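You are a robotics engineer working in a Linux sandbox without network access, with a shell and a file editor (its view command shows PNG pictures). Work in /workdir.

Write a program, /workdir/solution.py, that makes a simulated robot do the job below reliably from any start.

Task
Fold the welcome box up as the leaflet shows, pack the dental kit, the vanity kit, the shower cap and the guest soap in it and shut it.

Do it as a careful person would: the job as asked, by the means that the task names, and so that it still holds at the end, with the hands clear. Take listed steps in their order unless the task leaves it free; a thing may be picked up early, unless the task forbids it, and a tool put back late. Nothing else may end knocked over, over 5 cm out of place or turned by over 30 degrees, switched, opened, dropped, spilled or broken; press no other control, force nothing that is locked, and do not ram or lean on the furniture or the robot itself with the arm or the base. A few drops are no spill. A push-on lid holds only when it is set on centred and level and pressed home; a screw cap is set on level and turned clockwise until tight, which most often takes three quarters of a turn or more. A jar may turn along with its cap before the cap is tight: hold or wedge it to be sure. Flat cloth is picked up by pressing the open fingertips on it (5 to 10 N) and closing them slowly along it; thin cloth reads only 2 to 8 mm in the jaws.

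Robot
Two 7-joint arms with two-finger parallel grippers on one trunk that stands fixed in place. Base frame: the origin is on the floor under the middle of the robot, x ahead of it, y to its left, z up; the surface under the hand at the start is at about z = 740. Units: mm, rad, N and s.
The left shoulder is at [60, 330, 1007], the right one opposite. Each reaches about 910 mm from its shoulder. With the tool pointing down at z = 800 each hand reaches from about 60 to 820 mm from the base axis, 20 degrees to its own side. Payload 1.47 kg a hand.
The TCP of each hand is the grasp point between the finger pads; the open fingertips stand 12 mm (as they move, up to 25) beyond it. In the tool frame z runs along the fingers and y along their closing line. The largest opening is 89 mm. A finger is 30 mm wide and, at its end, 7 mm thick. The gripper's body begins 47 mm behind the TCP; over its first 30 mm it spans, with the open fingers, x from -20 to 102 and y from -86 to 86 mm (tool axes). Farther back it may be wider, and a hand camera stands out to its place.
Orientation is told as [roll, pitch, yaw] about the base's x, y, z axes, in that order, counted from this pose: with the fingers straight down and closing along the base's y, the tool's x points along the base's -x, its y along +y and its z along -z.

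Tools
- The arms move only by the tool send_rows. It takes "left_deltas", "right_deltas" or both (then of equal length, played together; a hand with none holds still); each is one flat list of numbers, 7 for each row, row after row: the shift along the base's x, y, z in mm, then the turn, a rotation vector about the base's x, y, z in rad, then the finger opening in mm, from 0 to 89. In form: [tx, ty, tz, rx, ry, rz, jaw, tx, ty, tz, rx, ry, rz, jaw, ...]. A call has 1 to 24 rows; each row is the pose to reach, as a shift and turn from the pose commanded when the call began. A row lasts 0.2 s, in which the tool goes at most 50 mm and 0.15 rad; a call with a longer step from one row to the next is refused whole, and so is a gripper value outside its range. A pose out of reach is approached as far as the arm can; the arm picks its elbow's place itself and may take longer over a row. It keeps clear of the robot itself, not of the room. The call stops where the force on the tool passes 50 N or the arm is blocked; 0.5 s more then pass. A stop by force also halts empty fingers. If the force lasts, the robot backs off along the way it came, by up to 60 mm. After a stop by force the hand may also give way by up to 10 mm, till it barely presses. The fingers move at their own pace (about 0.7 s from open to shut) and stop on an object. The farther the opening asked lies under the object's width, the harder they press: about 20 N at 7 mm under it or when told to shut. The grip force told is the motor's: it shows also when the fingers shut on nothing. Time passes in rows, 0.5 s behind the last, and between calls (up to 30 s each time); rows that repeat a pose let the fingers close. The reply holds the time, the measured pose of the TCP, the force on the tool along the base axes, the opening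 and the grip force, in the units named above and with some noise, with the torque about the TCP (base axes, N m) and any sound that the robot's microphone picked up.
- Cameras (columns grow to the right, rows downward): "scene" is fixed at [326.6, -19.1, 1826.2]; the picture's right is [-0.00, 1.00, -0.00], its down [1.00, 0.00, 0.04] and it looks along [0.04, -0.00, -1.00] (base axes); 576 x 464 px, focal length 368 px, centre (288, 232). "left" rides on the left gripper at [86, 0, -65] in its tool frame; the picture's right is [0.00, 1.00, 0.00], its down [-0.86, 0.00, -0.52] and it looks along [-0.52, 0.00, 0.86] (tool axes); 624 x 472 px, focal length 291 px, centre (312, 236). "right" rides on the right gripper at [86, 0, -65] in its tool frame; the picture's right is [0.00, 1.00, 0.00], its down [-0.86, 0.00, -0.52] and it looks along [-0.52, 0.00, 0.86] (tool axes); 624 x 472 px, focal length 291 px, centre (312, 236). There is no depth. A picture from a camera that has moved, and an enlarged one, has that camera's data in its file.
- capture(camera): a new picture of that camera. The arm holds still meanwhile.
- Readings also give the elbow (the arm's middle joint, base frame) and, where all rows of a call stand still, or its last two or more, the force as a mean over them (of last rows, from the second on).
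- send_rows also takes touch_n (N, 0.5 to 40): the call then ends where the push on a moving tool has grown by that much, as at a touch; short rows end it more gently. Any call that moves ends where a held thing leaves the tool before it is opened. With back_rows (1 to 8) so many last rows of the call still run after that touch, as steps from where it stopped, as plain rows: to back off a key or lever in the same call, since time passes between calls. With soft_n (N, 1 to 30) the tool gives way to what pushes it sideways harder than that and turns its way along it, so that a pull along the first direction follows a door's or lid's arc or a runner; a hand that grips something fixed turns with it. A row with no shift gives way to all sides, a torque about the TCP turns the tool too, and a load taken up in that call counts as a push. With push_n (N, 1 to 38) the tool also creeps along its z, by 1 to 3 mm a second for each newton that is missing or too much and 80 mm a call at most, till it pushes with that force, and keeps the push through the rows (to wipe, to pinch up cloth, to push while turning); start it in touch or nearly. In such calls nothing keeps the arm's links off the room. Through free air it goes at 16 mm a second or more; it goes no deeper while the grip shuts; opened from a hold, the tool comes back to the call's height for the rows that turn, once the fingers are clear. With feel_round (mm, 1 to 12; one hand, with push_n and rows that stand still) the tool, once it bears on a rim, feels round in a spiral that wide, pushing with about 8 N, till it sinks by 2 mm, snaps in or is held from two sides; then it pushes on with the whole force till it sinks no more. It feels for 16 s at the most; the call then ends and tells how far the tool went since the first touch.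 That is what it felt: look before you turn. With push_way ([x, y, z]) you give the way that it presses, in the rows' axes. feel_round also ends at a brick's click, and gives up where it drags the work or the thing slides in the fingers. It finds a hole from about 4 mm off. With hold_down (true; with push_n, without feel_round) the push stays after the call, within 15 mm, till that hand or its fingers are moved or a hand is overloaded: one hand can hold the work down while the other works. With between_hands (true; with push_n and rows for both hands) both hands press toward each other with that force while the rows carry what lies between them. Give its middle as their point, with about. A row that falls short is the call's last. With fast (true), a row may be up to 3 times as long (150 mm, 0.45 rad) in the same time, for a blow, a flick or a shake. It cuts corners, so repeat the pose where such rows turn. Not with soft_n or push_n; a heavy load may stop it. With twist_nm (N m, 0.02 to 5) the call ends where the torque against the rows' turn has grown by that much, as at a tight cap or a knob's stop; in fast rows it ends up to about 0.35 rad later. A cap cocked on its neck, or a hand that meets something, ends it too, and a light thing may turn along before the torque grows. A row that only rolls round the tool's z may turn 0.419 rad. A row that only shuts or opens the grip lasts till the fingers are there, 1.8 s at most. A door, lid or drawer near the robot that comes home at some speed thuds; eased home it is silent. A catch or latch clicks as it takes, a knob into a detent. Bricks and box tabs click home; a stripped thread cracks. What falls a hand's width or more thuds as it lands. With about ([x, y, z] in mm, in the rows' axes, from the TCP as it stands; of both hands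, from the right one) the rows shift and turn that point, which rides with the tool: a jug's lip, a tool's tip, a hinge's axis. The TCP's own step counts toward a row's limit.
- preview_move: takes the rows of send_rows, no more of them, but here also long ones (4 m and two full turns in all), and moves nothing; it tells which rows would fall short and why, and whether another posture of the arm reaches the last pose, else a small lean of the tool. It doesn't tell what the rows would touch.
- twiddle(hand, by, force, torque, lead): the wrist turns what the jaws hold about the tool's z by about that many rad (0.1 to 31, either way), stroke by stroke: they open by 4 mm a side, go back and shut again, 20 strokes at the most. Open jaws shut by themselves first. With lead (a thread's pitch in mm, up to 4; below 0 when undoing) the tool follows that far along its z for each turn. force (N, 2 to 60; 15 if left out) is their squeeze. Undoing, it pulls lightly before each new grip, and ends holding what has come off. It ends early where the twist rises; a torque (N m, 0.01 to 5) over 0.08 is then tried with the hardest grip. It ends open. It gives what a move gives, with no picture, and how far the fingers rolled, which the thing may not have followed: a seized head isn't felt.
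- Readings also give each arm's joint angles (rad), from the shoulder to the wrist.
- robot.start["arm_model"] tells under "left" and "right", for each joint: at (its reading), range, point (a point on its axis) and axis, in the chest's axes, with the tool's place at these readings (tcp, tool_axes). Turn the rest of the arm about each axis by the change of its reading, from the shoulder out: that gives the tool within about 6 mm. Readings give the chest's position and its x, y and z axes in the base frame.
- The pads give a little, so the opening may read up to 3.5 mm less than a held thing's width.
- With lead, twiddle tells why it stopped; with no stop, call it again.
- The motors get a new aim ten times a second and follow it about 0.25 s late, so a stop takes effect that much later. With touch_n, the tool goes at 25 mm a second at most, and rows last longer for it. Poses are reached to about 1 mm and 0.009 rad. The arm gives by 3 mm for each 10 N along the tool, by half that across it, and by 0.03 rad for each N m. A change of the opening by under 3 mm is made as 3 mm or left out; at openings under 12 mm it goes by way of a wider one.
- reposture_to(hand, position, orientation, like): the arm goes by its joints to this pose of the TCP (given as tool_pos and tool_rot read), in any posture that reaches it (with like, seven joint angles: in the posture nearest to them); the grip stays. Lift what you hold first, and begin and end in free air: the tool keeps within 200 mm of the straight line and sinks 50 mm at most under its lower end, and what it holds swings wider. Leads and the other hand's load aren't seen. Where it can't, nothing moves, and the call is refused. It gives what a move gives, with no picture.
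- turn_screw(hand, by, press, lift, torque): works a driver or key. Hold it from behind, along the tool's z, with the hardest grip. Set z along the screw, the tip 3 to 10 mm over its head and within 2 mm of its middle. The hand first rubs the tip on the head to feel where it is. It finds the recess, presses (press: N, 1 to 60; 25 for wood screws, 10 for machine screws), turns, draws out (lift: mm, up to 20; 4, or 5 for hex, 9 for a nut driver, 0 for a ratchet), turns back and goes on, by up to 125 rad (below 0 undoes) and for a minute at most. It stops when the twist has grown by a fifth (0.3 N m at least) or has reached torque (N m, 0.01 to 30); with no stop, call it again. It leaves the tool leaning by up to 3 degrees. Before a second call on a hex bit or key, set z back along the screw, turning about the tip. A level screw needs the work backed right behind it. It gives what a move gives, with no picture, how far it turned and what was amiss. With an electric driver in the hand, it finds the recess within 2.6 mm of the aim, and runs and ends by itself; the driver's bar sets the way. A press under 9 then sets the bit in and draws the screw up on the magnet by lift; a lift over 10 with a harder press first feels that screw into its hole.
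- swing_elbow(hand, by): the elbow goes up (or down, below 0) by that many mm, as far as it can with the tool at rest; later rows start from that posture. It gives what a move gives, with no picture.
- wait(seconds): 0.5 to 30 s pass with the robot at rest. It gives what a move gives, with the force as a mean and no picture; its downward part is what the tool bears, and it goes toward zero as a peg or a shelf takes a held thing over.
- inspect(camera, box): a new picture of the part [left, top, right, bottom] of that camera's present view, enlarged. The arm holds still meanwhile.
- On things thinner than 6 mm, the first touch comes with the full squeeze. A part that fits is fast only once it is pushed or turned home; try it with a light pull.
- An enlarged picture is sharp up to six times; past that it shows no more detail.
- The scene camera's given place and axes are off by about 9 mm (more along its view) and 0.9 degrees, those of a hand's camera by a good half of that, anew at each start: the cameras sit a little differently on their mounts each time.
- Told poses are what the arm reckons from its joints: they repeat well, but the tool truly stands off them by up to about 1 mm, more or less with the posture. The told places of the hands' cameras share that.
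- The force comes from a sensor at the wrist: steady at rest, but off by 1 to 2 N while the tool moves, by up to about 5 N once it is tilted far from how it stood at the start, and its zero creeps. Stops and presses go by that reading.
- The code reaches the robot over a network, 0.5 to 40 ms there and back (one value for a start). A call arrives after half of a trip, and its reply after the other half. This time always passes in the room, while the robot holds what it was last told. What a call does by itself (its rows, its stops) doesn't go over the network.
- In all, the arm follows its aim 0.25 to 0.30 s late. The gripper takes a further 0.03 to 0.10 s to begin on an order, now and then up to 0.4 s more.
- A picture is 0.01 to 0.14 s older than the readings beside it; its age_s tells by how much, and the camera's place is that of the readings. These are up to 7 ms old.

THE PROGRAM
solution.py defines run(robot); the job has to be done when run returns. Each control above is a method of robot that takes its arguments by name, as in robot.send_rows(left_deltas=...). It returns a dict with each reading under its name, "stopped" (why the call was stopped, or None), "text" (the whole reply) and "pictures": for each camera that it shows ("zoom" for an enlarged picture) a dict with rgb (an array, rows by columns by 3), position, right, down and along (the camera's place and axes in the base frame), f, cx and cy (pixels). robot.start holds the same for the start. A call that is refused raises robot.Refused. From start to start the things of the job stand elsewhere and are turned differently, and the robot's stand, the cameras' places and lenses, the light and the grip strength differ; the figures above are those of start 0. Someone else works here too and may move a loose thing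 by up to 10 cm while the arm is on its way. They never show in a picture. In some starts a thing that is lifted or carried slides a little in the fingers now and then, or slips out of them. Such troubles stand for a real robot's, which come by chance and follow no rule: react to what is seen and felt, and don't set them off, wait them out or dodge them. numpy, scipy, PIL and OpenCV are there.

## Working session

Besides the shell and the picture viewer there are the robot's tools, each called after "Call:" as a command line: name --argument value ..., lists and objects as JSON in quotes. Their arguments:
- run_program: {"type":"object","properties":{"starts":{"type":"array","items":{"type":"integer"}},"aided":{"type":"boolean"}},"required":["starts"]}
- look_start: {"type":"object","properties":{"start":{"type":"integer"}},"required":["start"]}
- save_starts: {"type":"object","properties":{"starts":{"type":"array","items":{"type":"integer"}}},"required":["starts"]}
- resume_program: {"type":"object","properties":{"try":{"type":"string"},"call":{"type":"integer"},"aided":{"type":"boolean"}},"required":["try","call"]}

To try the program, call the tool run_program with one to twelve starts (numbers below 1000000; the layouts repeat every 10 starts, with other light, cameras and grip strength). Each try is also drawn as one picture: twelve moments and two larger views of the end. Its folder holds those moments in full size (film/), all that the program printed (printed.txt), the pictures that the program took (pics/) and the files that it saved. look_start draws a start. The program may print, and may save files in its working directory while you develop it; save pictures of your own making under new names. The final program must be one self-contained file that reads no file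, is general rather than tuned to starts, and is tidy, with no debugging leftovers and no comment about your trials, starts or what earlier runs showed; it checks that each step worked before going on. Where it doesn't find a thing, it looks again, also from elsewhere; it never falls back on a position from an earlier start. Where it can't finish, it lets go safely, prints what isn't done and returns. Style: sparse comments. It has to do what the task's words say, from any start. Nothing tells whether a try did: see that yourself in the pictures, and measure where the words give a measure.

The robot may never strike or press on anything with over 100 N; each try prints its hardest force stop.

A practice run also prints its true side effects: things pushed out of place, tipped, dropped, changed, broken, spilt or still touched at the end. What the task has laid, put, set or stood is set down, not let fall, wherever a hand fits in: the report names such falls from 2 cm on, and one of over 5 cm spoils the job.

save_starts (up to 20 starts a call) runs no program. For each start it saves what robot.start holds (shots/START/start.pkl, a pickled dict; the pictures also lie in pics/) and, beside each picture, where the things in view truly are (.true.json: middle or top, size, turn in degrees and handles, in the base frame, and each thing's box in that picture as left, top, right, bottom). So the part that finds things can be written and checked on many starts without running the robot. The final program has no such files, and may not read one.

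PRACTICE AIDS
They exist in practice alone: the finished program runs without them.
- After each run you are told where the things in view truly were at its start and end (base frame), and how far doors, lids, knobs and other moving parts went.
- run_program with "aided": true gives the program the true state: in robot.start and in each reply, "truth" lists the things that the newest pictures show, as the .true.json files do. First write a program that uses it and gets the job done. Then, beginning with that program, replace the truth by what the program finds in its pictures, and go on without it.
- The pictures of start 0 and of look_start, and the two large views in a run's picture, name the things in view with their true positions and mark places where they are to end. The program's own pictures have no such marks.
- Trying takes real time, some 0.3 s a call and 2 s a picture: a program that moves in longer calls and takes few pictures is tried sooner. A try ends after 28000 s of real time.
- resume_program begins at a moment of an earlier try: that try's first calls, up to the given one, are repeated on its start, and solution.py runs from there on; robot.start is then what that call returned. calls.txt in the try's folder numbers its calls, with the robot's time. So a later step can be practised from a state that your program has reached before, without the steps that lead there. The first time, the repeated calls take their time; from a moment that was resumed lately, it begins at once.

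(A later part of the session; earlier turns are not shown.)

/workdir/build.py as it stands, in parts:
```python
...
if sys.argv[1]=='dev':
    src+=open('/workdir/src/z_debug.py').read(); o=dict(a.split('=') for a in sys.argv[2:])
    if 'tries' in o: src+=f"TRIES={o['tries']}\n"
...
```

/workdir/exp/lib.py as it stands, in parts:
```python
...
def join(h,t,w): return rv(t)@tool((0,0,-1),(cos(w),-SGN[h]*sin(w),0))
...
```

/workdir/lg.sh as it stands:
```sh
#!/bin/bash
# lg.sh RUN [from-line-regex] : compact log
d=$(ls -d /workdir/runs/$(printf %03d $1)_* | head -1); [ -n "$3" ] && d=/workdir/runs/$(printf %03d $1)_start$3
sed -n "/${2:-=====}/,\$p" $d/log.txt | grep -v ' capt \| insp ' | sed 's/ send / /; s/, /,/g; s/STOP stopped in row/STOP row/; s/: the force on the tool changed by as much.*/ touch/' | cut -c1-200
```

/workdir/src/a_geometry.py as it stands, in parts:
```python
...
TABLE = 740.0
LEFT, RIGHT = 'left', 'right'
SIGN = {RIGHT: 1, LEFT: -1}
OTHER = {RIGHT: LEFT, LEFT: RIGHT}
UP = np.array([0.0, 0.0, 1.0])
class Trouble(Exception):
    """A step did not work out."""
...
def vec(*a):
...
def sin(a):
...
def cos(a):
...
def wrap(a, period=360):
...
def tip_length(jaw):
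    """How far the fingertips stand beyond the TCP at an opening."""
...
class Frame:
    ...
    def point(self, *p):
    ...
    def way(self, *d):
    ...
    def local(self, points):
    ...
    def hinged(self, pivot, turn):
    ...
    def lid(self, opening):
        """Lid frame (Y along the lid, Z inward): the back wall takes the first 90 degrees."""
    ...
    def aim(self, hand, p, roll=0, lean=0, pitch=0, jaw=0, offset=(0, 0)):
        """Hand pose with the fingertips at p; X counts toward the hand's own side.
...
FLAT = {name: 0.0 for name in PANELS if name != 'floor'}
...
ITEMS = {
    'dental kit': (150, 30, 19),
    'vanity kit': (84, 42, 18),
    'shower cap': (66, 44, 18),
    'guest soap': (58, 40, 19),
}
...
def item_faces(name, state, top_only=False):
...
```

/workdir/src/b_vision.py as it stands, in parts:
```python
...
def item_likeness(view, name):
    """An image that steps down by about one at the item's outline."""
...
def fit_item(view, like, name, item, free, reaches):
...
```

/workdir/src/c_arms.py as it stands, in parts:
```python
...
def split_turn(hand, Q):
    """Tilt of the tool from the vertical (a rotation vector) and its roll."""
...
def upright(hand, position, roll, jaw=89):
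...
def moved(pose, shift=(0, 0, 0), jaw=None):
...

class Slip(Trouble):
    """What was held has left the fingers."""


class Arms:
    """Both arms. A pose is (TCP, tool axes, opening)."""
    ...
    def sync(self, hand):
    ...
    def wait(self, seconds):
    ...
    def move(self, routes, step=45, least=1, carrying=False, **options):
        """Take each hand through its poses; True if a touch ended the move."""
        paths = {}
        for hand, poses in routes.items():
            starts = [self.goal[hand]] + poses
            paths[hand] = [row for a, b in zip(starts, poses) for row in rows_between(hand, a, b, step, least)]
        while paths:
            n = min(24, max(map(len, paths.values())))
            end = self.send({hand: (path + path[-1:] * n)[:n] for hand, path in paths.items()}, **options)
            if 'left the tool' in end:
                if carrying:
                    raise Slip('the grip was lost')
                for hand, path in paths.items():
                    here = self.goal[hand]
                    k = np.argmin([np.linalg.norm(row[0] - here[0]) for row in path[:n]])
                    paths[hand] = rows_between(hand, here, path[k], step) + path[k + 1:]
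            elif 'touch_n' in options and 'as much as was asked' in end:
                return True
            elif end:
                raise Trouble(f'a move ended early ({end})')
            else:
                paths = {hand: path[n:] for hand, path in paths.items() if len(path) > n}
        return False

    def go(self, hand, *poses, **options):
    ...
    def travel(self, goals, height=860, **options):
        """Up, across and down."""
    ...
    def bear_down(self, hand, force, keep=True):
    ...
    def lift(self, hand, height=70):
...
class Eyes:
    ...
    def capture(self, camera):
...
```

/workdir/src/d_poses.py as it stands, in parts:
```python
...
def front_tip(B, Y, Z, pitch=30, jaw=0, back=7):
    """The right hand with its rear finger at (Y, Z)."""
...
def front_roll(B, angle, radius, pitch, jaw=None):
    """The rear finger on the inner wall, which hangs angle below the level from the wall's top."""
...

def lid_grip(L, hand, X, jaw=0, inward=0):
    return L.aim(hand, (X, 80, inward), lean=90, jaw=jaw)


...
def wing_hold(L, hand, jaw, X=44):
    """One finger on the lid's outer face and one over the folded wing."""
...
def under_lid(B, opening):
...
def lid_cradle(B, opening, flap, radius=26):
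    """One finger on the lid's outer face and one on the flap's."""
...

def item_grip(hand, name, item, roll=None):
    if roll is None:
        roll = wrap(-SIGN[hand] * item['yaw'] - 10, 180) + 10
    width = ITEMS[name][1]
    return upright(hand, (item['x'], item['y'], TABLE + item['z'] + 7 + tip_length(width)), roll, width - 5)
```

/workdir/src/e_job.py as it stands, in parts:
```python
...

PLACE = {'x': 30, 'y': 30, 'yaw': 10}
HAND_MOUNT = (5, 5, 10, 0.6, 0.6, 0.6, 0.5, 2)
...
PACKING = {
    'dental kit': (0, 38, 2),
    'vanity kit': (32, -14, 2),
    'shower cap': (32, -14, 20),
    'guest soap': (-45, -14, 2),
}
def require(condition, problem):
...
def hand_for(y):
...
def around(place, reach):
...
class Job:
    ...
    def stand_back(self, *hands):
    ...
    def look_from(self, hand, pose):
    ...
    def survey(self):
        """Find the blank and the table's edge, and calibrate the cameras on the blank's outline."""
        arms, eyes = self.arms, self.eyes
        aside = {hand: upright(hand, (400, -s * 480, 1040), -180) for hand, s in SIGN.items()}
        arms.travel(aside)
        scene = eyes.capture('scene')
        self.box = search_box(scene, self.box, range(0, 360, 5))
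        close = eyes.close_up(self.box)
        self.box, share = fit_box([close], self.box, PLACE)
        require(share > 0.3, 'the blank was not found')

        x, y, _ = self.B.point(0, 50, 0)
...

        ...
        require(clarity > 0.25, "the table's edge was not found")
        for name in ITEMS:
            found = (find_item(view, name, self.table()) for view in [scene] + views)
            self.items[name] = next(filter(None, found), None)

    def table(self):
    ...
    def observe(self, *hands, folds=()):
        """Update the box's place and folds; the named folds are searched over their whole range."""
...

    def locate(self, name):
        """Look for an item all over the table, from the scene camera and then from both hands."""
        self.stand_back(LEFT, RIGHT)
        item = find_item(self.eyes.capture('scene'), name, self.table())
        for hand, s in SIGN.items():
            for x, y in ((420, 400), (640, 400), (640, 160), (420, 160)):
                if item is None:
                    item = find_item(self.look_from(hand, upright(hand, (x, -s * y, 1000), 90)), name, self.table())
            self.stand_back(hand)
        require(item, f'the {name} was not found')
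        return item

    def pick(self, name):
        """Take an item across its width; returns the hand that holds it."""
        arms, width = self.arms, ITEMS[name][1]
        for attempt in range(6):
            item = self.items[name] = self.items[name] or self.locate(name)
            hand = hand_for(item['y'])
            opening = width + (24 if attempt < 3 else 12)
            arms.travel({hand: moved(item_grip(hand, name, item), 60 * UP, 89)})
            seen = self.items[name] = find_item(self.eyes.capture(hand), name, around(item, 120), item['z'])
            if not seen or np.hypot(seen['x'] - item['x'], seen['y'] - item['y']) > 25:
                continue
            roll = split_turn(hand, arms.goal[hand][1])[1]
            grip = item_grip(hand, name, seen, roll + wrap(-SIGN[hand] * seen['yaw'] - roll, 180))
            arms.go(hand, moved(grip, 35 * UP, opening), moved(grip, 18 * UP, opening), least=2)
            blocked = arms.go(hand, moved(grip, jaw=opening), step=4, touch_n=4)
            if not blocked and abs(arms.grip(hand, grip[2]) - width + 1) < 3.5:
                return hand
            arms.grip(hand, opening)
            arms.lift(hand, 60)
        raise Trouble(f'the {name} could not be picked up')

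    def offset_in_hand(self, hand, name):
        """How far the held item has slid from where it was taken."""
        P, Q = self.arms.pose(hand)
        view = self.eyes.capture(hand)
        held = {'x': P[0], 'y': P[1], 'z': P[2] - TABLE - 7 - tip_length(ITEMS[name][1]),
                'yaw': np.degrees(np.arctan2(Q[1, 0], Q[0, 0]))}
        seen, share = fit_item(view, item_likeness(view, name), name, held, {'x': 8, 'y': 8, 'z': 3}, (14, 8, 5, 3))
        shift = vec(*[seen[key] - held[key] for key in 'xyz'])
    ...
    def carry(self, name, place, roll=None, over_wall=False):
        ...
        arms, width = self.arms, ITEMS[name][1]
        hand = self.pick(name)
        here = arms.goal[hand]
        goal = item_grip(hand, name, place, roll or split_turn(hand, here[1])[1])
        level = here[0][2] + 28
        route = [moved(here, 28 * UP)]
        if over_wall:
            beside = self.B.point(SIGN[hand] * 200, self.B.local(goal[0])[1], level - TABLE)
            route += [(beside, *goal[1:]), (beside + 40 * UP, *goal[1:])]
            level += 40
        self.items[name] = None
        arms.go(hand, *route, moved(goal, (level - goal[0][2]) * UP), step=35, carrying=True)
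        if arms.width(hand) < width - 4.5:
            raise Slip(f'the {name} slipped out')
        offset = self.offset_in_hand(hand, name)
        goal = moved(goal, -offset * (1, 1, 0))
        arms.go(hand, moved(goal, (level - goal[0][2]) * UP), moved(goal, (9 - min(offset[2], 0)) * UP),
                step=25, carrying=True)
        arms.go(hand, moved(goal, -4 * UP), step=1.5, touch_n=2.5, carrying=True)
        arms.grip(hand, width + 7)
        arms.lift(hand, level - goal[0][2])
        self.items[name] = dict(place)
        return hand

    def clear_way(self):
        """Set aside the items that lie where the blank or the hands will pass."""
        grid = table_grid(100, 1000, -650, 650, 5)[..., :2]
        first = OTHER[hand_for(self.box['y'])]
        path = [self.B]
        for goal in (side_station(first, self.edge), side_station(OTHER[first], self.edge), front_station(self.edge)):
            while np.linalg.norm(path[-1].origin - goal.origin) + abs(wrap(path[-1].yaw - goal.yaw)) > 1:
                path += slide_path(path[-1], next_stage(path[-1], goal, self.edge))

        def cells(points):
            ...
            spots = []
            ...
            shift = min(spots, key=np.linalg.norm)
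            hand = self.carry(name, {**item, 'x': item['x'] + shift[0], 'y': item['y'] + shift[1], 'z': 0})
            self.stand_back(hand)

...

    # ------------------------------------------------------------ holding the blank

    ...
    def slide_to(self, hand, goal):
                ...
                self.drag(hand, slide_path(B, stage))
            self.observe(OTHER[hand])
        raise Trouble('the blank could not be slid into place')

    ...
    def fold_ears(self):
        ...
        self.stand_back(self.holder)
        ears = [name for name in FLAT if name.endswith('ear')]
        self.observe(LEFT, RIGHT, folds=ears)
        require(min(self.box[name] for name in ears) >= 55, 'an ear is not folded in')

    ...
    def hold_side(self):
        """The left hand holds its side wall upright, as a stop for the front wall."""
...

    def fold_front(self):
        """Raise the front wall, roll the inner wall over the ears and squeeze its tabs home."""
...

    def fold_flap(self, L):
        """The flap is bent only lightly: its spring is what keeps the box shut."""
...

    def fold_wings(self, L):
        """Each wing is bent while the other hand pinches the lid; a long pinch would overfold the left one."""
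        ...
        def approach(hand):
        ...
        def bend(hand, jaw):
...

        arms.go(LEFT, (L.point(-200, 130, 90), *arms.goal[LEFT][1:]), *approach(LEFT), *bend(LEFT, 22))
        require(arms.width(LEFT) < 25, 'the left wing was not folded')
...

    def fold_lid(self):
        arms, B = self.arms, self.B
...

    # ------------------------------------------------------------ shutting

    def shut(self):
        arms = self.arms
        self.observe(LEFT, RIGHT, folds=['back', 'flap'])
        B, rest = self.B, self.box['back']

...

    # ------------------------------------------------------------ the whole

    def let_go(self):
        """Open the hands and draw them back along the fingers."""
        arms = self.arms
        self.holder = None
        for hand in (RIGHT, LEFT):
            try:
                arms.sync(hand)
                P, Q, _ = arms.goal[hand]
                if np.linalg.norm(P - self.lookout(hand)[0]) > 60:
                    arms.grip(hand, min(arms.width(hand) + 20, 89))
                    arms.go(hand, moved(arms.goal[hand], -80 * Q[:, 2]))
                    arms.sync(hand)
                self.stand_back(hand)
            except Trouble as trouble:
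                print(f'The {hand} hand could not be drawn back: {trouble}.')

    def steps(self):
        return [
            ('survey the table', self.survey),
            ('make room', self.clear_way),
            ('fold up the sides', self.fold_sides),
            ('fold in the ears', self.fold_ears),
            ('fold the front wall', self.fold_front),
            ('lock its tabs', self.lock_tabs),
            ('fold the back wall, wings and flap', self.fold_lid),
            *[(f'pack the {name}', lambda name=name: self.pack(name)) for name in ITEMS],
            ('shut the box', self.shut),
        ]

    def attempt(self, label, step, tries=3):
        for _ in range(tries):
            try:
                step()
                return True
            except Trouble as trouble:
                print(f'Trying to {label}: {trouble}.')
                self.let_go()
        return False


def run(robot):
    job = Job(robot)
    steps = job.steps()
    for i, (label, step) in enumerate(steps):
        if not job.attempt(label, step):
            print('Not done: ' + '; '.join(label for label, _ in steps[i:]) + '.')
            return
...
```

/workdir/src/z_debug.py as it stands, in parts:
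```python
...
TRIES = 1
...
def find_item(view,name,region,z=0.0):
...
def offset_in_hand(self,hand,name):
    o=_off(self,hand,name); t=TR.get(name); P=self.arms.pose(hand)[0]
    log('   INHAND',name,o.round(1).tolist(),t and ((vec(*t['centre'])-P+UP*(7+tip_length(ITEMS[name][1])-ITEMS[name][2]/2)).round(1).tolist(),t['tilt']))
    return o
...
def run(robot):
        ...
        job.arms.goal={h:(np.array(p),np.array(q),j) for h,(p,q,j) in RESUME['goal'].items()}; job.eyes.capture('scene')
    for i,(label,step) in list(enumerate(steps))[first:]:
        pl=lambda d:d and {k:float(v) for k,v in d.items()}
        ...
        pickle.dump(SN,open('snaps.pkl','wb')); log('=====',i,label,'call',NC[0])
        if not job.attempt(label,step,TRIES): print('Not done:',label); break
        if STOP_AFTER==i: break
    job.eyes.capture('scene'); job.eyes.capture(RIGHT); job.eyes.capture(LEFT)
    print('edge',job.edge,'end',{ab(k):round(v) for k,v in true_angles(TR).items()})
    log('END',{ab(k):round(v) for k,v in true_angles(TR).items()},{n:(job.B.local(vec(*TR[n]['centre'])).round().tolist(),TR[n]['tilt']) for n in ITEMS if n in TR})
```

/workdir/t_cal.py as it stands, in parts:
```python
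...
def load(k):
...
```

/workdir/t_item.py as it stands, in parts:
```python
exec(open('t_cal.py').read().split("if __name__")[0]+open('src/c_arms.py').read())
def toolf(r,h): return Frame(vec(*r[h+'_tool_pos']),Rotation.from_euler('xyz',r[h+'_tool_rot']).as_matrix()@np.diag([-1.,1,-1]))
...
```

```bash
cd /workdir && python3 - <<'E'
import pickle
for o in pickle.load(open('runs/052_start7/obs.pkl','rb')):
    print(o['n0'],{k:(v.get('now')) for k,v in o['truth'].items() if 'wing' in k})
E
./lg.sh 52 '===== 7' | grep -n "LW\|RW\|STOP\|INHAND" | cut -c1-140 | head -20; python3 mont.py 52 'film/*' 4 0.55
```

```text
194 {'left lid wing': 94.6, 'right lid wing': 93.2}
256 {'left lid wing': 94.6, 'right lid wing': 93.2}
282 {'left lid wing': 90.4, 'right lid wing': 92.7}
8:   INHAND dental kit [0.1,-0.8,-0.5] ([1.7,0.0,-0.3],0)
10:206 343.9 pack/carry |r [506,25,774] F=[-0.2,-0.2,0.7] w=29.6 g=11.4  STOP row 9 (right hand) touch
23:   INHAND vanity kit [-0.2,2.4,-1.7] ([0.8,1.5,-0.1],0)
25:220 368.9 pack/carry |r [457,-15,773] F=[-0.1,0.4,0.3] w=41.1 g=11.3  STOP row 9 (right hand) touch
39:   INHAND shower cap [0.1,-1.4,-1.7] ([-0.3,-1.0,0.1],0)
41:235 389.5 pack/carry |l [457,-11,791] F=[-0.1,0.2,0.2] w=43.5 g=10.5  STOP row 10 (left hand) touch
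56:   INHAND guest soap [0.1,-1.5,-1.9] ([0.4,-0.3,0.2],0)
58:251 418.7 pack/carry |l [451,65,773] F=[0.0,0.2,0.0] w=40.0 g=16.6  STOP row 9 (left hand) touch
73:267 441.6 shut |l [335,171,882] F=[-0.1,0.1,-0.2] w=24.5 bac=90 fla=84 LW=90
90:END {'fro': 90,'top': 90,'inn': 90,'bac': 88,'lid': 94,'fla': 86,'RS': 90,'RW': 93,'RBE': 90,'LS': 90,'LW': 90,'LBE': 90} {'dental kit': 
12
```

View /workdir/runs/052_start7/film.png

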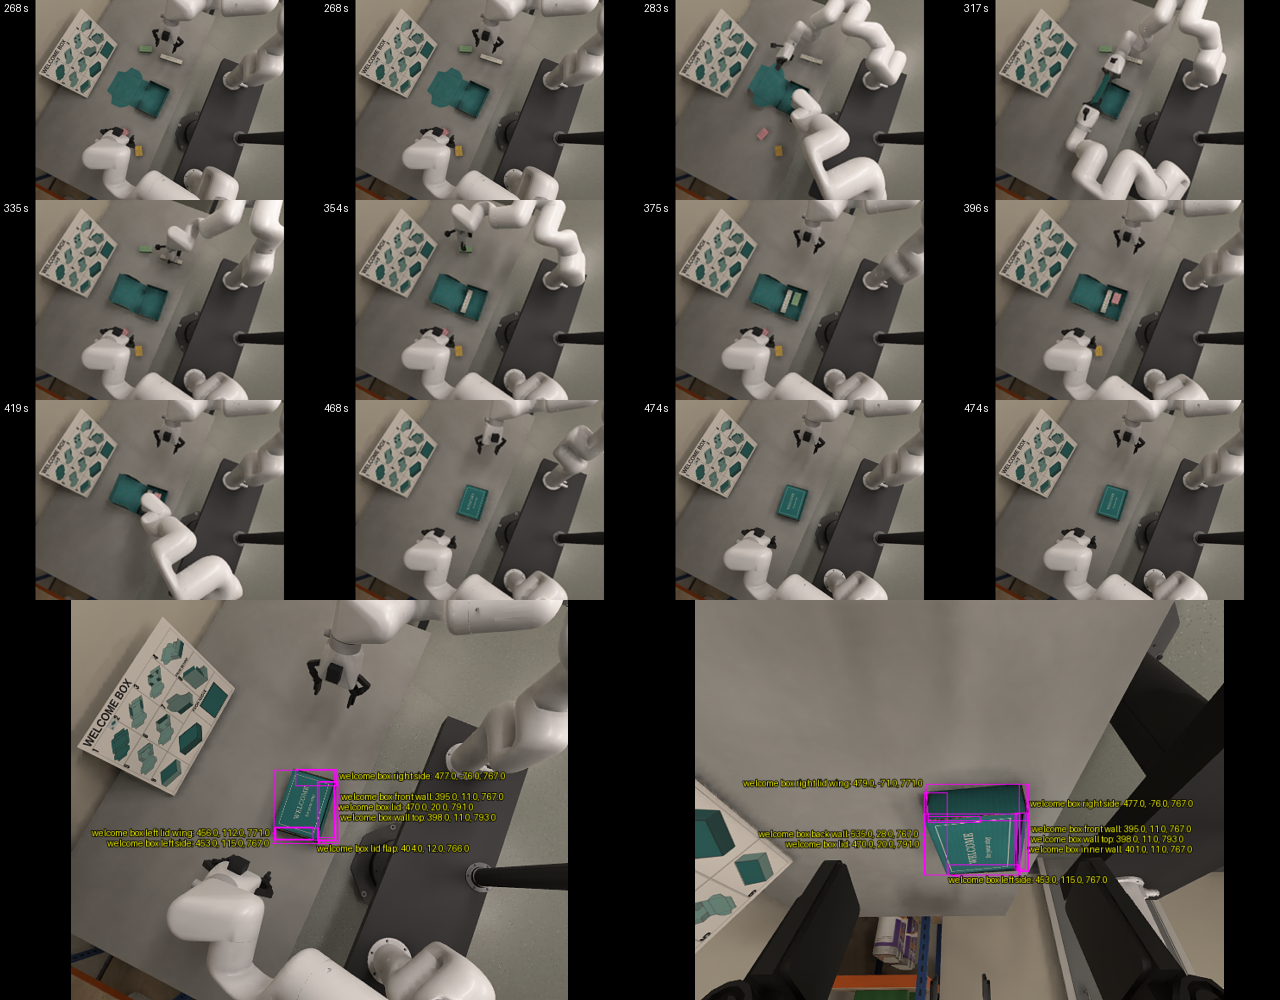

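```bash
cd /workdir && cp -r src tmp/src_052 && python3 - <<'E'
p='src/d_poses.py'; s=open(p).read()
def rep(a,b):
    global s
    assert s.count(a)==1,(s.count(a),a)
    s=s.replace(a,b)
def between(a,b,new):
    global s
    i=s.index(a); j=s.index(b,i); s=s[:i]+new+s[j:]
between("def item_grip(","    width = ITEMS[name][1]\n    return upright",'''def item_grip(hand, name, item, near_roll=25):
    """The grip across the item's width, the way round that is nearer to near_roll."""
    roll = near_roll + wrap(-SIGN[hand] * item['yaw'] - near_roll, 180)
''')
rep("TABLE + item['z'] + 7 + tip_length(width)","TABLE + item['z'] + 8 + tip_length(width)")
rep('''def lid_grip(''','''def wall_grip(B, Z=15, jaw=0):
    return B.aim(LEFT, (30, -67.5, Z), roll=90, jaw=jaw)


def lid_grip(''')
open(p,'w').write(s)

p='src/e_job.py'; s=open(p).read()
rep("(400, -s * 480, 1040), -180)","(400, -s * 480, 1040), -155)")
between("    def locate(self, name):","    def clear_way(self):",'''    def locate(self, name):
        """Where an item lies; a lost one is looked for from the scene camera and then from both hands."""
        if not self.items[name]:
            self.stand_back(LEFT, RIGHT)
            self.items[name] = find_item(self.eyes.capture('scene'), name, self.table())
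        for hand, s in SIGN.items():
            if not self.items[name]:
                views = (self.look_from(hand, upright(hand, (x, -s * y, 1000), 90))
                         for x, y in ((420, 400), (640, 400), (640, 160), (420, 160), (470, 20)))
                self.items[name] = next(filter(None, (find_item(view, name, self.table()) for view in views)), None)
                self.stand_back(hand)
        require(self.items[name], f'the {name} was not found')
        return self.items[name]

    def in_box(self, item):
        X, Y, _ = self.B.local(vec(item['x'], item['y'], TABLE))
        return abs(X) < 96 and abs(Y) < 70

    def pick(self, name):
        """Take an item across its width; returns the hand that holds it."""
        arms, width = self.arms, ITEMS[name][1]
        for attempt in range(6):
            item = self.locate(name)
            hand, inside = hand_for(item['y']), self.in_box(item)
            near_roll = 90 if inside else 25
            arms.travel({hand: moved(item_grip(hand, name, item, near_roll), (90 if inside else 60) * UP, 89)})
            view = self.eyes.capture(hand)
            found = [find_item(view, name, around(item, 120), z) for z in ((2, 20) if inside else (0,))]
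            seen = self.items[name] = max(filter(None, found), key=lambda f: f['share'], default=None)
            if not seen or np.hypot(seen['x'] - item['x'], seen['y'] - item['y']) > 25:
                continue
            grip = item_grip(hand, name, seen, split_turn(hand, arms.goal[hand][1])[1])
            grip = moved(grip, 3 * inside * UP + (0, 0, 0, 0, 15, -15)[attempt] * grip[1][:, 0])
            opening = width + (9 if inside else 24 if attempt < 3 else 12)
            arms.go(hand, moved(grip, 55 * UP, opening), least=2)
            blocked = arms.go(hand, moved(grip, jaw=opening), step=5, touch_n=4)
            if not blocked and abs(arms.grip(hand, grip[2]) - width + 1) < 3.5:
                self.items[name] = None
                return hand
            arms.grip(hand, opening)
            arms.lift(hand, 60)
        raise Trouble(f'the {name} could not be picked up')

    def offset_in_hand(self, hand, name):
        """How far the held item has slid from where it was taken."""
        P, Q = self.arms.pose(hand)
        view = self.eyes.capture(hand)
        held = {'x': P[0], 'y': P[1], 'z': P[2] - TABLE - 8 - tip_length(ITEMS[name][1]),
                'yaw': np.degrees(np.arctan2(Q[1, 0], Q[0, 0]))}
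        seen, share = fit_item(view, item_likeness(view, name), name, held, {'x': 8, 'y': 8, 'z': 3}, (14, 8, 5, 3))
        shift = vec(*[seen[key] - held[key] for key in 'xyz'])
        return Q[:, 0] * (shift @ Q[:, 0]) + UP * shift[2] if share > 0.5 else np.zeros(3)

    def carry(self, hand, name, *poses, **options):
        touched = self.arms.go(hand, *poses, **{'step': 35, **options}, carrying=True)
        require(self.arms.width(hand) > ITEMS[name][1] - 4.5, f'the {name} slipped out')
        return touched

    def set_down(self, hand, name, place):
        """Carry the held item at its present height to place, and lower it until it rests."""
        arms = self.arms
        P, Q, _ = arms.goal[hand]
        goal = item_grip(hand, name, place, split_turn(hand, Q)[1])
        height = (P[2] - goal[0][2]) * UP
        self.carry(hand, name, moved(goal, height))
        offset = self.offset_in_hand(hand, name)
        goal = moved(goal, -offset * (1, 1, 0))
        self.carry(hand, name, moved(goal, height), moved(goal, (9 - min(offset[2], 0)) * UP), step=25)
        self.carry(hand, name, moved(goal, -5 * UP), step=1.5, touch_n=2.5)
        arms.grip(hand, ITEMS[name][1] + 7)
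        arms.go(hand, moved(goal, height, arms.goal[hand][2]))
        self.items[name] = place

''')
rep("""        for name in ITEMS:
            self.items[name] = self.items[name] or self.locate(name)
        for name in sorted(ITEMS, key=lambda name: -abs(self.items[name]['y'])):
""","""        for name in sorted(ITEMS, key=lambda name: -abs(self.locate(name)['y'])):
""")
between("            hand = self.carry(name, {**item","    # ------------------------------------------------------------ holding",'''            hand = self.pick(name)
            self.carry(hand, name, moved(self.arms.goal[hand], 28 * UP))
            self.set_down(hand, name, {**item, 'x': item['x'] + shift[0], 'y': item['y'] + shift[1], 'z': 0})
            self.stand_back(hand)

    def pack(self, name):
        arms = self.arms
        X, Y, Z = PACKING[name]
        hand = self.pick(name)

        def over(X, height):
            x, y, _ = self.B.point(X, Y, 0)
            return {'x': x, 'y': y, 'z': height, 'yaw': self.box['yaw']}

        here, beside = arms.goal[hand], item_grip(hand, name, over(SIGN[hand] * 200, 28), 90)
        if abs(self.B.local(here[0])[0]) > 170:
            self.carry(hand, name, moved(here, 28 * UP), beside)
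        else:
            self.carry(hand, name, moved(here, 72 * UP), moved(beside, 44 * UP), beside)
        self.observe(OTHER[hand])
        self.carry(hand, name, item_grip(hand, name, over(SIGN[hand] * 200, 70), 90))
        place = over(X, Z)
        self.set_down(hand, name, place)

        arms.go(hand, moved(arms.goal[hand], 30 * UP, 89))
        seen = self.items[name] = find_item(self.eyes.capture(hand), name, around(place, 60), Z)
        self.stand_back(hand)
        require(seen and seen['share'] > 0.5 and self.in_box(seen), f'the {name} does not lie in the box')
        X, Y, _ = self.B.local(item_faces(name, seen, True)[0]).T
        require(np.abs(X).max() < 87 and -50 < Y.min(), f'the {name} lies in the way of the lid')

''')
rep("""            self.observe(OTHER[hand])
        raise Trouble('the blank could""","""            expected = self.B.origin
            self.observe(OTHER[hand])
            if np.linalg.norm(self.B.origin - expected) > 35:
                self.stand_back(hand)
                self.clear_way()
        raise Trouble('the blank could""")
between("    def fold_front(self):","    def fold_flap(self, L):",'''    def raise_front(self):
        """Bring the front wall upright, with the inner wall lying level over the ears."""
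        arms, B = self.arms, self.B
        if self.box['top'] > 30:
            stages = [B.aim(RIGHT, (26, -72 - r * cos(a), r * sin(a)), roll=90, pitch=50, jaw=70, offset=(0, 35))
                      for a, r in ((35, 55), (50, 42), (70, 42), (90, 42))]
            arms.travel({RIGHT: stages[0]})
            arms.go(RIGHT, *stages[1:], front_roll(B, 0, 31, 20, 42), least=2)
            return
        arms.travel({RIGHT: front_tip(B, -193, 15)}, 840)
        require(not arms.go(RIGHT, front_tip(B, -189, -14), front_tip(B, -175, -14), touch_n=6),
                'the finger did not get under the inner wall')
        arms.go(RIGHT, *[front_tip(B, -61.5 - 107 * cos(a), 107 * sin(a) - 14) for a in range(0, 51, 10)],
                *[front_tip(B, -69.5 - r * cos(a) - sin(a), 1 + r * sin(a) - cos(a))
                  for a, r in ((60, 88), (70, 86), (80, 84), (90, 84))])
        self.box['front'] = 47
        arms.go(RIGHT, front_roll(B, -70, 30, 26, 20), front_roll(B, -50, 30, 22, 42),
                *[front_roll(B, a, 31, 20, 42) for a in (-30, -15, 0)], least=2)
        self.box.update(top=55, inner=25)

    def squeeze_front(self):
        """The tabs drag on the floor; rocking the shut hand lifts them over it."""
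        arms = self.arms
        for pitch, jaw in [(0, 8), (0, 2)] + [(7, 2), (-1, 2)] * 5:
            gap = min(arms.width(RIGHT), 14)
            pose = front_tip(self.B, gap - 71.5, 10 + gap * sin(pitch), pitch, gap, back=0)
            arms.go(RIGHT, moved(pose, jaw=jaw), least=4)
            if pitch <= 0 and jaw == 2 and arms.width(RIGHT) < 8:
                self.box.update({'front': 90, 'top': 85, 'inner': 95, 'right side': 90})
                return

    def fold_front(self):
        """Raise the front wall, roll the inner wall over the ears and squeeze it home."""
        arms = self.arms
        if self.box['front'] > 78:
            return
        self.hold_side()
        self.observe(RIGHT)
        B = self.B
        self.raise_front()
        for stage in ((15, 32, 18), (30, 33, 14), (45, 35, 8), (60, 36, 3)):
            arms.go(RIGHT, front_roll(B, *stage), least=2)
        for Z, jaw in ((17, 25), (10, 21)):
            arms.go(RIGHT, front_tip(B, jaw - 71.5, Z, 0, jaw, back=0), least=2)
        self.squeeze_front()
        arms.go(RIGHT, moved(front_tip(B, -63.5, 12, 0, 8, back=0), jaw=25), least=3)
        arms.lift(RIGHT)
        arms.grip(LEFT, 30)
        arms.lift(LEFT, 75)
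        self.stand_back(LEFT, RIGHT)
        self.observe(LEFT, RIGHT, folds=['front'])
        require(self.box['front'] > 78, 'the front wall did not stay folded')

    def grip_front(self):
        arms, B = self.arms, self.B
        arms.travel({LEFT: wall_grip(B, 62, 35)}, 840)
        arms.go(LEFT, wall_grip(B, 15, 35), moved(wall_grip(B), jaw=35))
        require(4.5 < arms.grip(LEFT, 0) < 9, 'the front wall was not gripped')

    def lock_tabs(self):
        """Press the front wall's top until both tabs have clicked into the floor."""
        arms, B = self.arms, self.B
        for X, force in ((10, 25), (52, 36), (-52, 36)):
            arms.travel({RIGHT: B.aim(RIGHT, (X, -67.5, 62), roll=90)})
            require(arms.go(RIGHT, B.aim(RIGHT, (X, -67.5, 48), roll=90), step=2, touch_n=3),
                    "the front wall's top was not felt")
            arms.bear_down(RIGHT, 10, keep=False)
            arms.bear_down(RIGHT, force, keep=False)
            arms.lift(RIGHT, 30)
            if arms.clicks >= 2:
                break
        self.stand_back(RIGHT)
        self.box.update(top=90, inner=90)
        self.observe(LEFT, RIGHT)
        if arms.clicks < 2:
            self.grip_front()  # the pinch brings the tabs over their slots for the next try
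            raise Trouble('the tabs did not click')

    def lift_lid(self):
        """Tip the tray to get a hand around the right wing, and set it back with the lid half raised."""
        arms, B = self.arms, self.B

        def tipped(a):
            return B.hinged((0, -70.5, 0), (a, 0, 0))

        arms.go(LEFT, *[wall_grip(tipped(a)) for a in range(5, 26, 5)], carrying=True)
        L = tipped(25).lid(0)
        arms.go(RIGHT, lid_grip(L, RIGHT, 182, 60), lid_grip(L, RIGHT, 107, 60), moved(lid_grip(L, RIGHT, 107), jaw=60))
        require(0.8 < arms.grip(RIGHT, 0) < 3.5, 'the wing was not gripped')
        shares = np.arange(1, 7) / 6
        arms.move({LEFT: [wall_grip(tipped(25 * (1 - t))) for t in shares],
                   RIGHT: [lid_grip(tipped(25 * (1 - t)).lid(45 * t), RIGHT, 107) for t in shares]}, carrying=True)

    def raise_lid(self):
        """Ends with the lid upright in the right hand."""
        arms, B, rest = self.arms, self.B, self.box['back']
        self.grip_front()
        if rest < 20:
            self.lift_lid()
            arms.go(RIGHT, *[lid_grip(B.lid(a), RIGHT, 107) for a in np.linspace(52, 90, 6)], carrying=True)
            arms.grip(RIGHT, 14)
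            arms.go(RIGHT, moved(lid_grip(B.lid(90), RIGHT, 64.5), jaw=14))
            require(0.8 < arms.grip(RIGHT, 0) < 3.5, 'the lid was not gripped')
        else:
            L = B.lid(rest)
            arms.go(RIGHT, lid_grip(L, RIGHT, 182, 50), lid_grip(L, RIGHT, 64.5, 50))
            require(0.8 < arms.grip(RIGHT, 0) < 12, 'the lid was not gripped')
            arms.go(RIGHT, *[lid_grip(B.lid(a), RIGHT, 64.5) for a in np.linspace(rest, 90, 8)], carrying=True)
        arms.grip(LEFT, 30)
        arms.lift(LEFT)

''')
between("    def fold_lid(self):","    # ------------------------------------------------------------ shutting",'''    def lid_is_folded(self):
        return self.box['back'] > 20 and self.box['flap'] > 30 and min(self.box[name] for name in WINGS) > 84

    def fold_lid(self):
        arms, B = self.arms, self.B
        if self.lid_is_folded():
            return
        self.raise_lid()
        self.box['back'] = 36
        if self.box['flap'] <= 30:
            self.fold_flap(B.lid(90))
            self.box['flap'] = 54
        self.fold_wings(B.lid(90))
        self.box.update(dict.fromkeys(WINGS, 93))
        arms.move({hand: [wing_hold(B.lid(a), hand, arms.goal[hand][2]) for a in (80, 70, 60, 50, 42)]
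                   + [wing_hold(B.lid(42), hand, jaw, 54) for jaw in (30, 40, 50, 60)]
                   + [wing_hold(B.lid(42), hand, 60, 170)] for hand in SIGN})
        self.stand_back(LEFT, RIGHT)
        self.observe(LEFT, RIGHT, folds=['back', 'flap', *WINGS])
        require(self.lid_is_folded(), 'a fold of the lid did not hold')

''')
rep("arms.go(LEFT, (L.point(-200, 130, 90), *arms.goal[LEFT][1:]), *approach(LEFT), *bend(LEFT, 22))",
    "arms.go(LEFT, (L.point(-200, 130, 110), *arms.goal[LEFT][1:]), *approach(LEFT), *bend(LEFT, 22))")
between("    def shut(self):","    # ------------------------------------------------------------ the whole",'''    def tuck_lid(self):
        """The right hand brings the lid over and tucks the flap in; the left one keeps the box from sliding."""
        arms, B, rest = self.arms, self.B, min(self.box['back'], 70)

        def wall(up=0, jaw=0, Y=-67.5, pitch=0):
            return B.aim(LEFT, (52 + up * sin(25), Y, 30 + up * cos(25)), 90, 25, pitch, jaw)

        def behind(X, Y, Z):
            return B.aim(LEFT, (X, Y + 12, Z), roll=90, pitch=-5)

        arms.travel({LEFT: wall(70, 32, -75)})
        arms.go(LEFT, wall(0, 32, -75), moved(wall(), jaw=32))
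        require(4.5 < arms.grip(LEFT, 0) < 9, 'the front wall was not gripped')

        start = under_lid(B, rest - 7)
        arms.go(RIGHT, moved(start, B.way(110, 0, 60)), moved(start, B.way(90, 0, 0)), start,
                *[under_lid(B, a) for a in np.linspace(rest + 3, 80, 5)])
        arms.go(RIGHT, *[lid_cradle(B, *stage) for stage in
                         ((82, 10), (86, 25), (90, 40), (98, 55), (106, 65), (112, 72), (117, 78))])
        self.box.update(back=50, lid=30)
        arms.grip(LEFT, 20)
        arms.go(LEFT, wall(0, 20, -67, 14), wall(35, 20, -78, 22), wall(45, 20, -110, 22),
                B.aim(LEFT, (150, -130, 120), 90, 25, jaw=20))
        arms.go(RIGHT, *[lid_cradle(B, a, 78) for a in (127, 137, 145, 152)])

        arms.go(LEFT, behind(160, 90, 120), behind(10, 90, 100), behind(10, 85, 25), behind(10, 70.5, 25))
        for stage in ((154, 92), (156, 110), (160, 112), (164, 112, 22)):
            arms.go(RIGHT, lid_cradle(B, *stage), least=2)
        arms.go(RIGHT, *[lid_cradle(B, a, flap, 22) for a, flap in ((165, 80), (166, 50), (168, 30))])
        self.box.update(back=88, lid=88, flap=88)
        free = moved(arms.goal[RIGHT], 25 * UP)
        arms.go(RIGHT, free, moved(free, B.way(100, 0, 0)), least=2)
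        arms.go(LEFT, behind(10, 85, 25), behind(10, 85, 110))

    def shut(self):
        arms, B = self.arms, self.B
        if self.box['back'] + self.box['lid'] < 160:
            self.tuck_lid()
        arms.travel({LEFT: B.aim(LEFT, (10, -30, 75), roll=90, lean=10)}, 875)
        arms.go(LEFT, B.aim(LEFT, (10, -30, 53), roll=90, lean=10), step=4, touch_n=8)
        arms.wait(3)
        arms.go(LEFT, moved(arms.goal[LEFT], 17 * UP), least=4)
        self.stand_back(LEFT, RIGHT)
        self.observe(LEFT, RIGHT, folds=['back', 'lid', 'flap'])
        require(self.box['back'] + self.box['lid'] > 175 and self.box['flap'] > 70, 'the lid did not stay shut')

''')
between("    def let_go(self):","def run(robot):",'''    def let_go(self):
        """Open the hands and draw them back along the fingers; one may have to wait for the other."""
        arms, held = self.arms, [RIGHT, LEFT]
        self.holder = None
        for hand in held * 2:
            if hand in held:
                try:
                    arms.sync(hand)
                    P, Q, _ = arms.goal[hand]
                    if P[2] < TABLE + 200:
                        arms.grip(hand, min(arms.width(hand) + 16, 89))
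                        arms.go(hand, moved(arms.goal[hand], -80 * Q[:, 2]))
                        arms.sync(hand)
                    self.stand_back(hand)
                    held.remove(hand)
                except Trouble as trouble:
                    print(f'Drawing back the {hand} hand: {trouble}.')

    def steps(self):
        """Label, action, and the folds to look at afresh before it is tried again."""
        return [
            ('survey the table', self.survey, None),
            ('make room', self.clear_way, []),
            ('fold up the sides', self.fold_sides, SIDES),
            ('fold in the ears', self.fold_ears, EARS),
            ('fold the front wall', self.fold_front, ['front']),
            ('lock its tabs', self.lock_tabs, []),
            ('fold the back wall, wings and flap', self.fold_lid, ['back', 'flap', *WINGS]),
            *[(f'pack the {name}', lambda name=name: self.pack(name), []) for name in ITEMS],
            ('shut the box', self.shut, ['back', 'lid', 'flap']),
        ]

    def attempt(self, label, action, folds, tries=4):
        for i in range(tries):
            try:
                if i and folds is not None:
                    self.observe(LEFT, RIGHT, folds=folds)
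                action()
                return True
            except Trouble as trouble:
                print(f'Trying to {label}: {trouble}.')
                self.let_go()
        return False


''')
rep("""    for i, (label, step) in enumerate(steps):
        if not job.attempt(label, step):
            print('Not done: ' + '; '.join(label for label, _ in steps[i:]) + '.')""","""    for i, step in enumerate(steps):
        if not job.attempt(*step):
            print('Not done: ' + '; '.join(label for label, _, _ in steps[i:]) + '.')""")
rep("""        ears = [name for name in FLAT if name.endswith('ear')]
        self.observe(LEFT, RIGHT, folds=ears)
        require(min(self.box[name] for name in ears) >= 55""","""        self.observe(LEFT, RIGHT, folds=EARS)
        require(min(self.box[name] for name in EARS) >= 55""")
rep("""PLACE = {'x': 30""","""SIDES, EARS, WINGS = ([name for name in FLAT if name.endswith(kind)] for kind in ('side', 'ear', 'wing'))
PLACE = {'x': 30""")
rep("""    def shut(self):
        arms, B = self.arms, self.B
""","""    def shut(self):
        self.observe(LEFT, RIGHT)
        arms, B = self.arms, self.B
""")
open(p,'w').write(s)

p='src/c_arms.py'; s=open(p).read()
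rep('''class Slip(Trouble):
    """What was held has left the fingers."""


''','')
rep("raise Slip('the grip was lost')","raise Trouble('the grip was lost')")
open(p,'w').write(s)

p='src/z_debug.py'; s=open(p).read()
rep("for i,(label,step) in list","for i,(label,step,folds) in list")
rep("job.attempt(label,step,TRIES)","job.attempt(label,step,folds,TRIES)")
rep("UP*(7+tip_length","UP*(8+tip_length")
rep("    print('edge',job.edge,'end',","    print('end',")
open(p,'w').write(s)
E
./build.py dev tries=3
```

```text
(no output)
```

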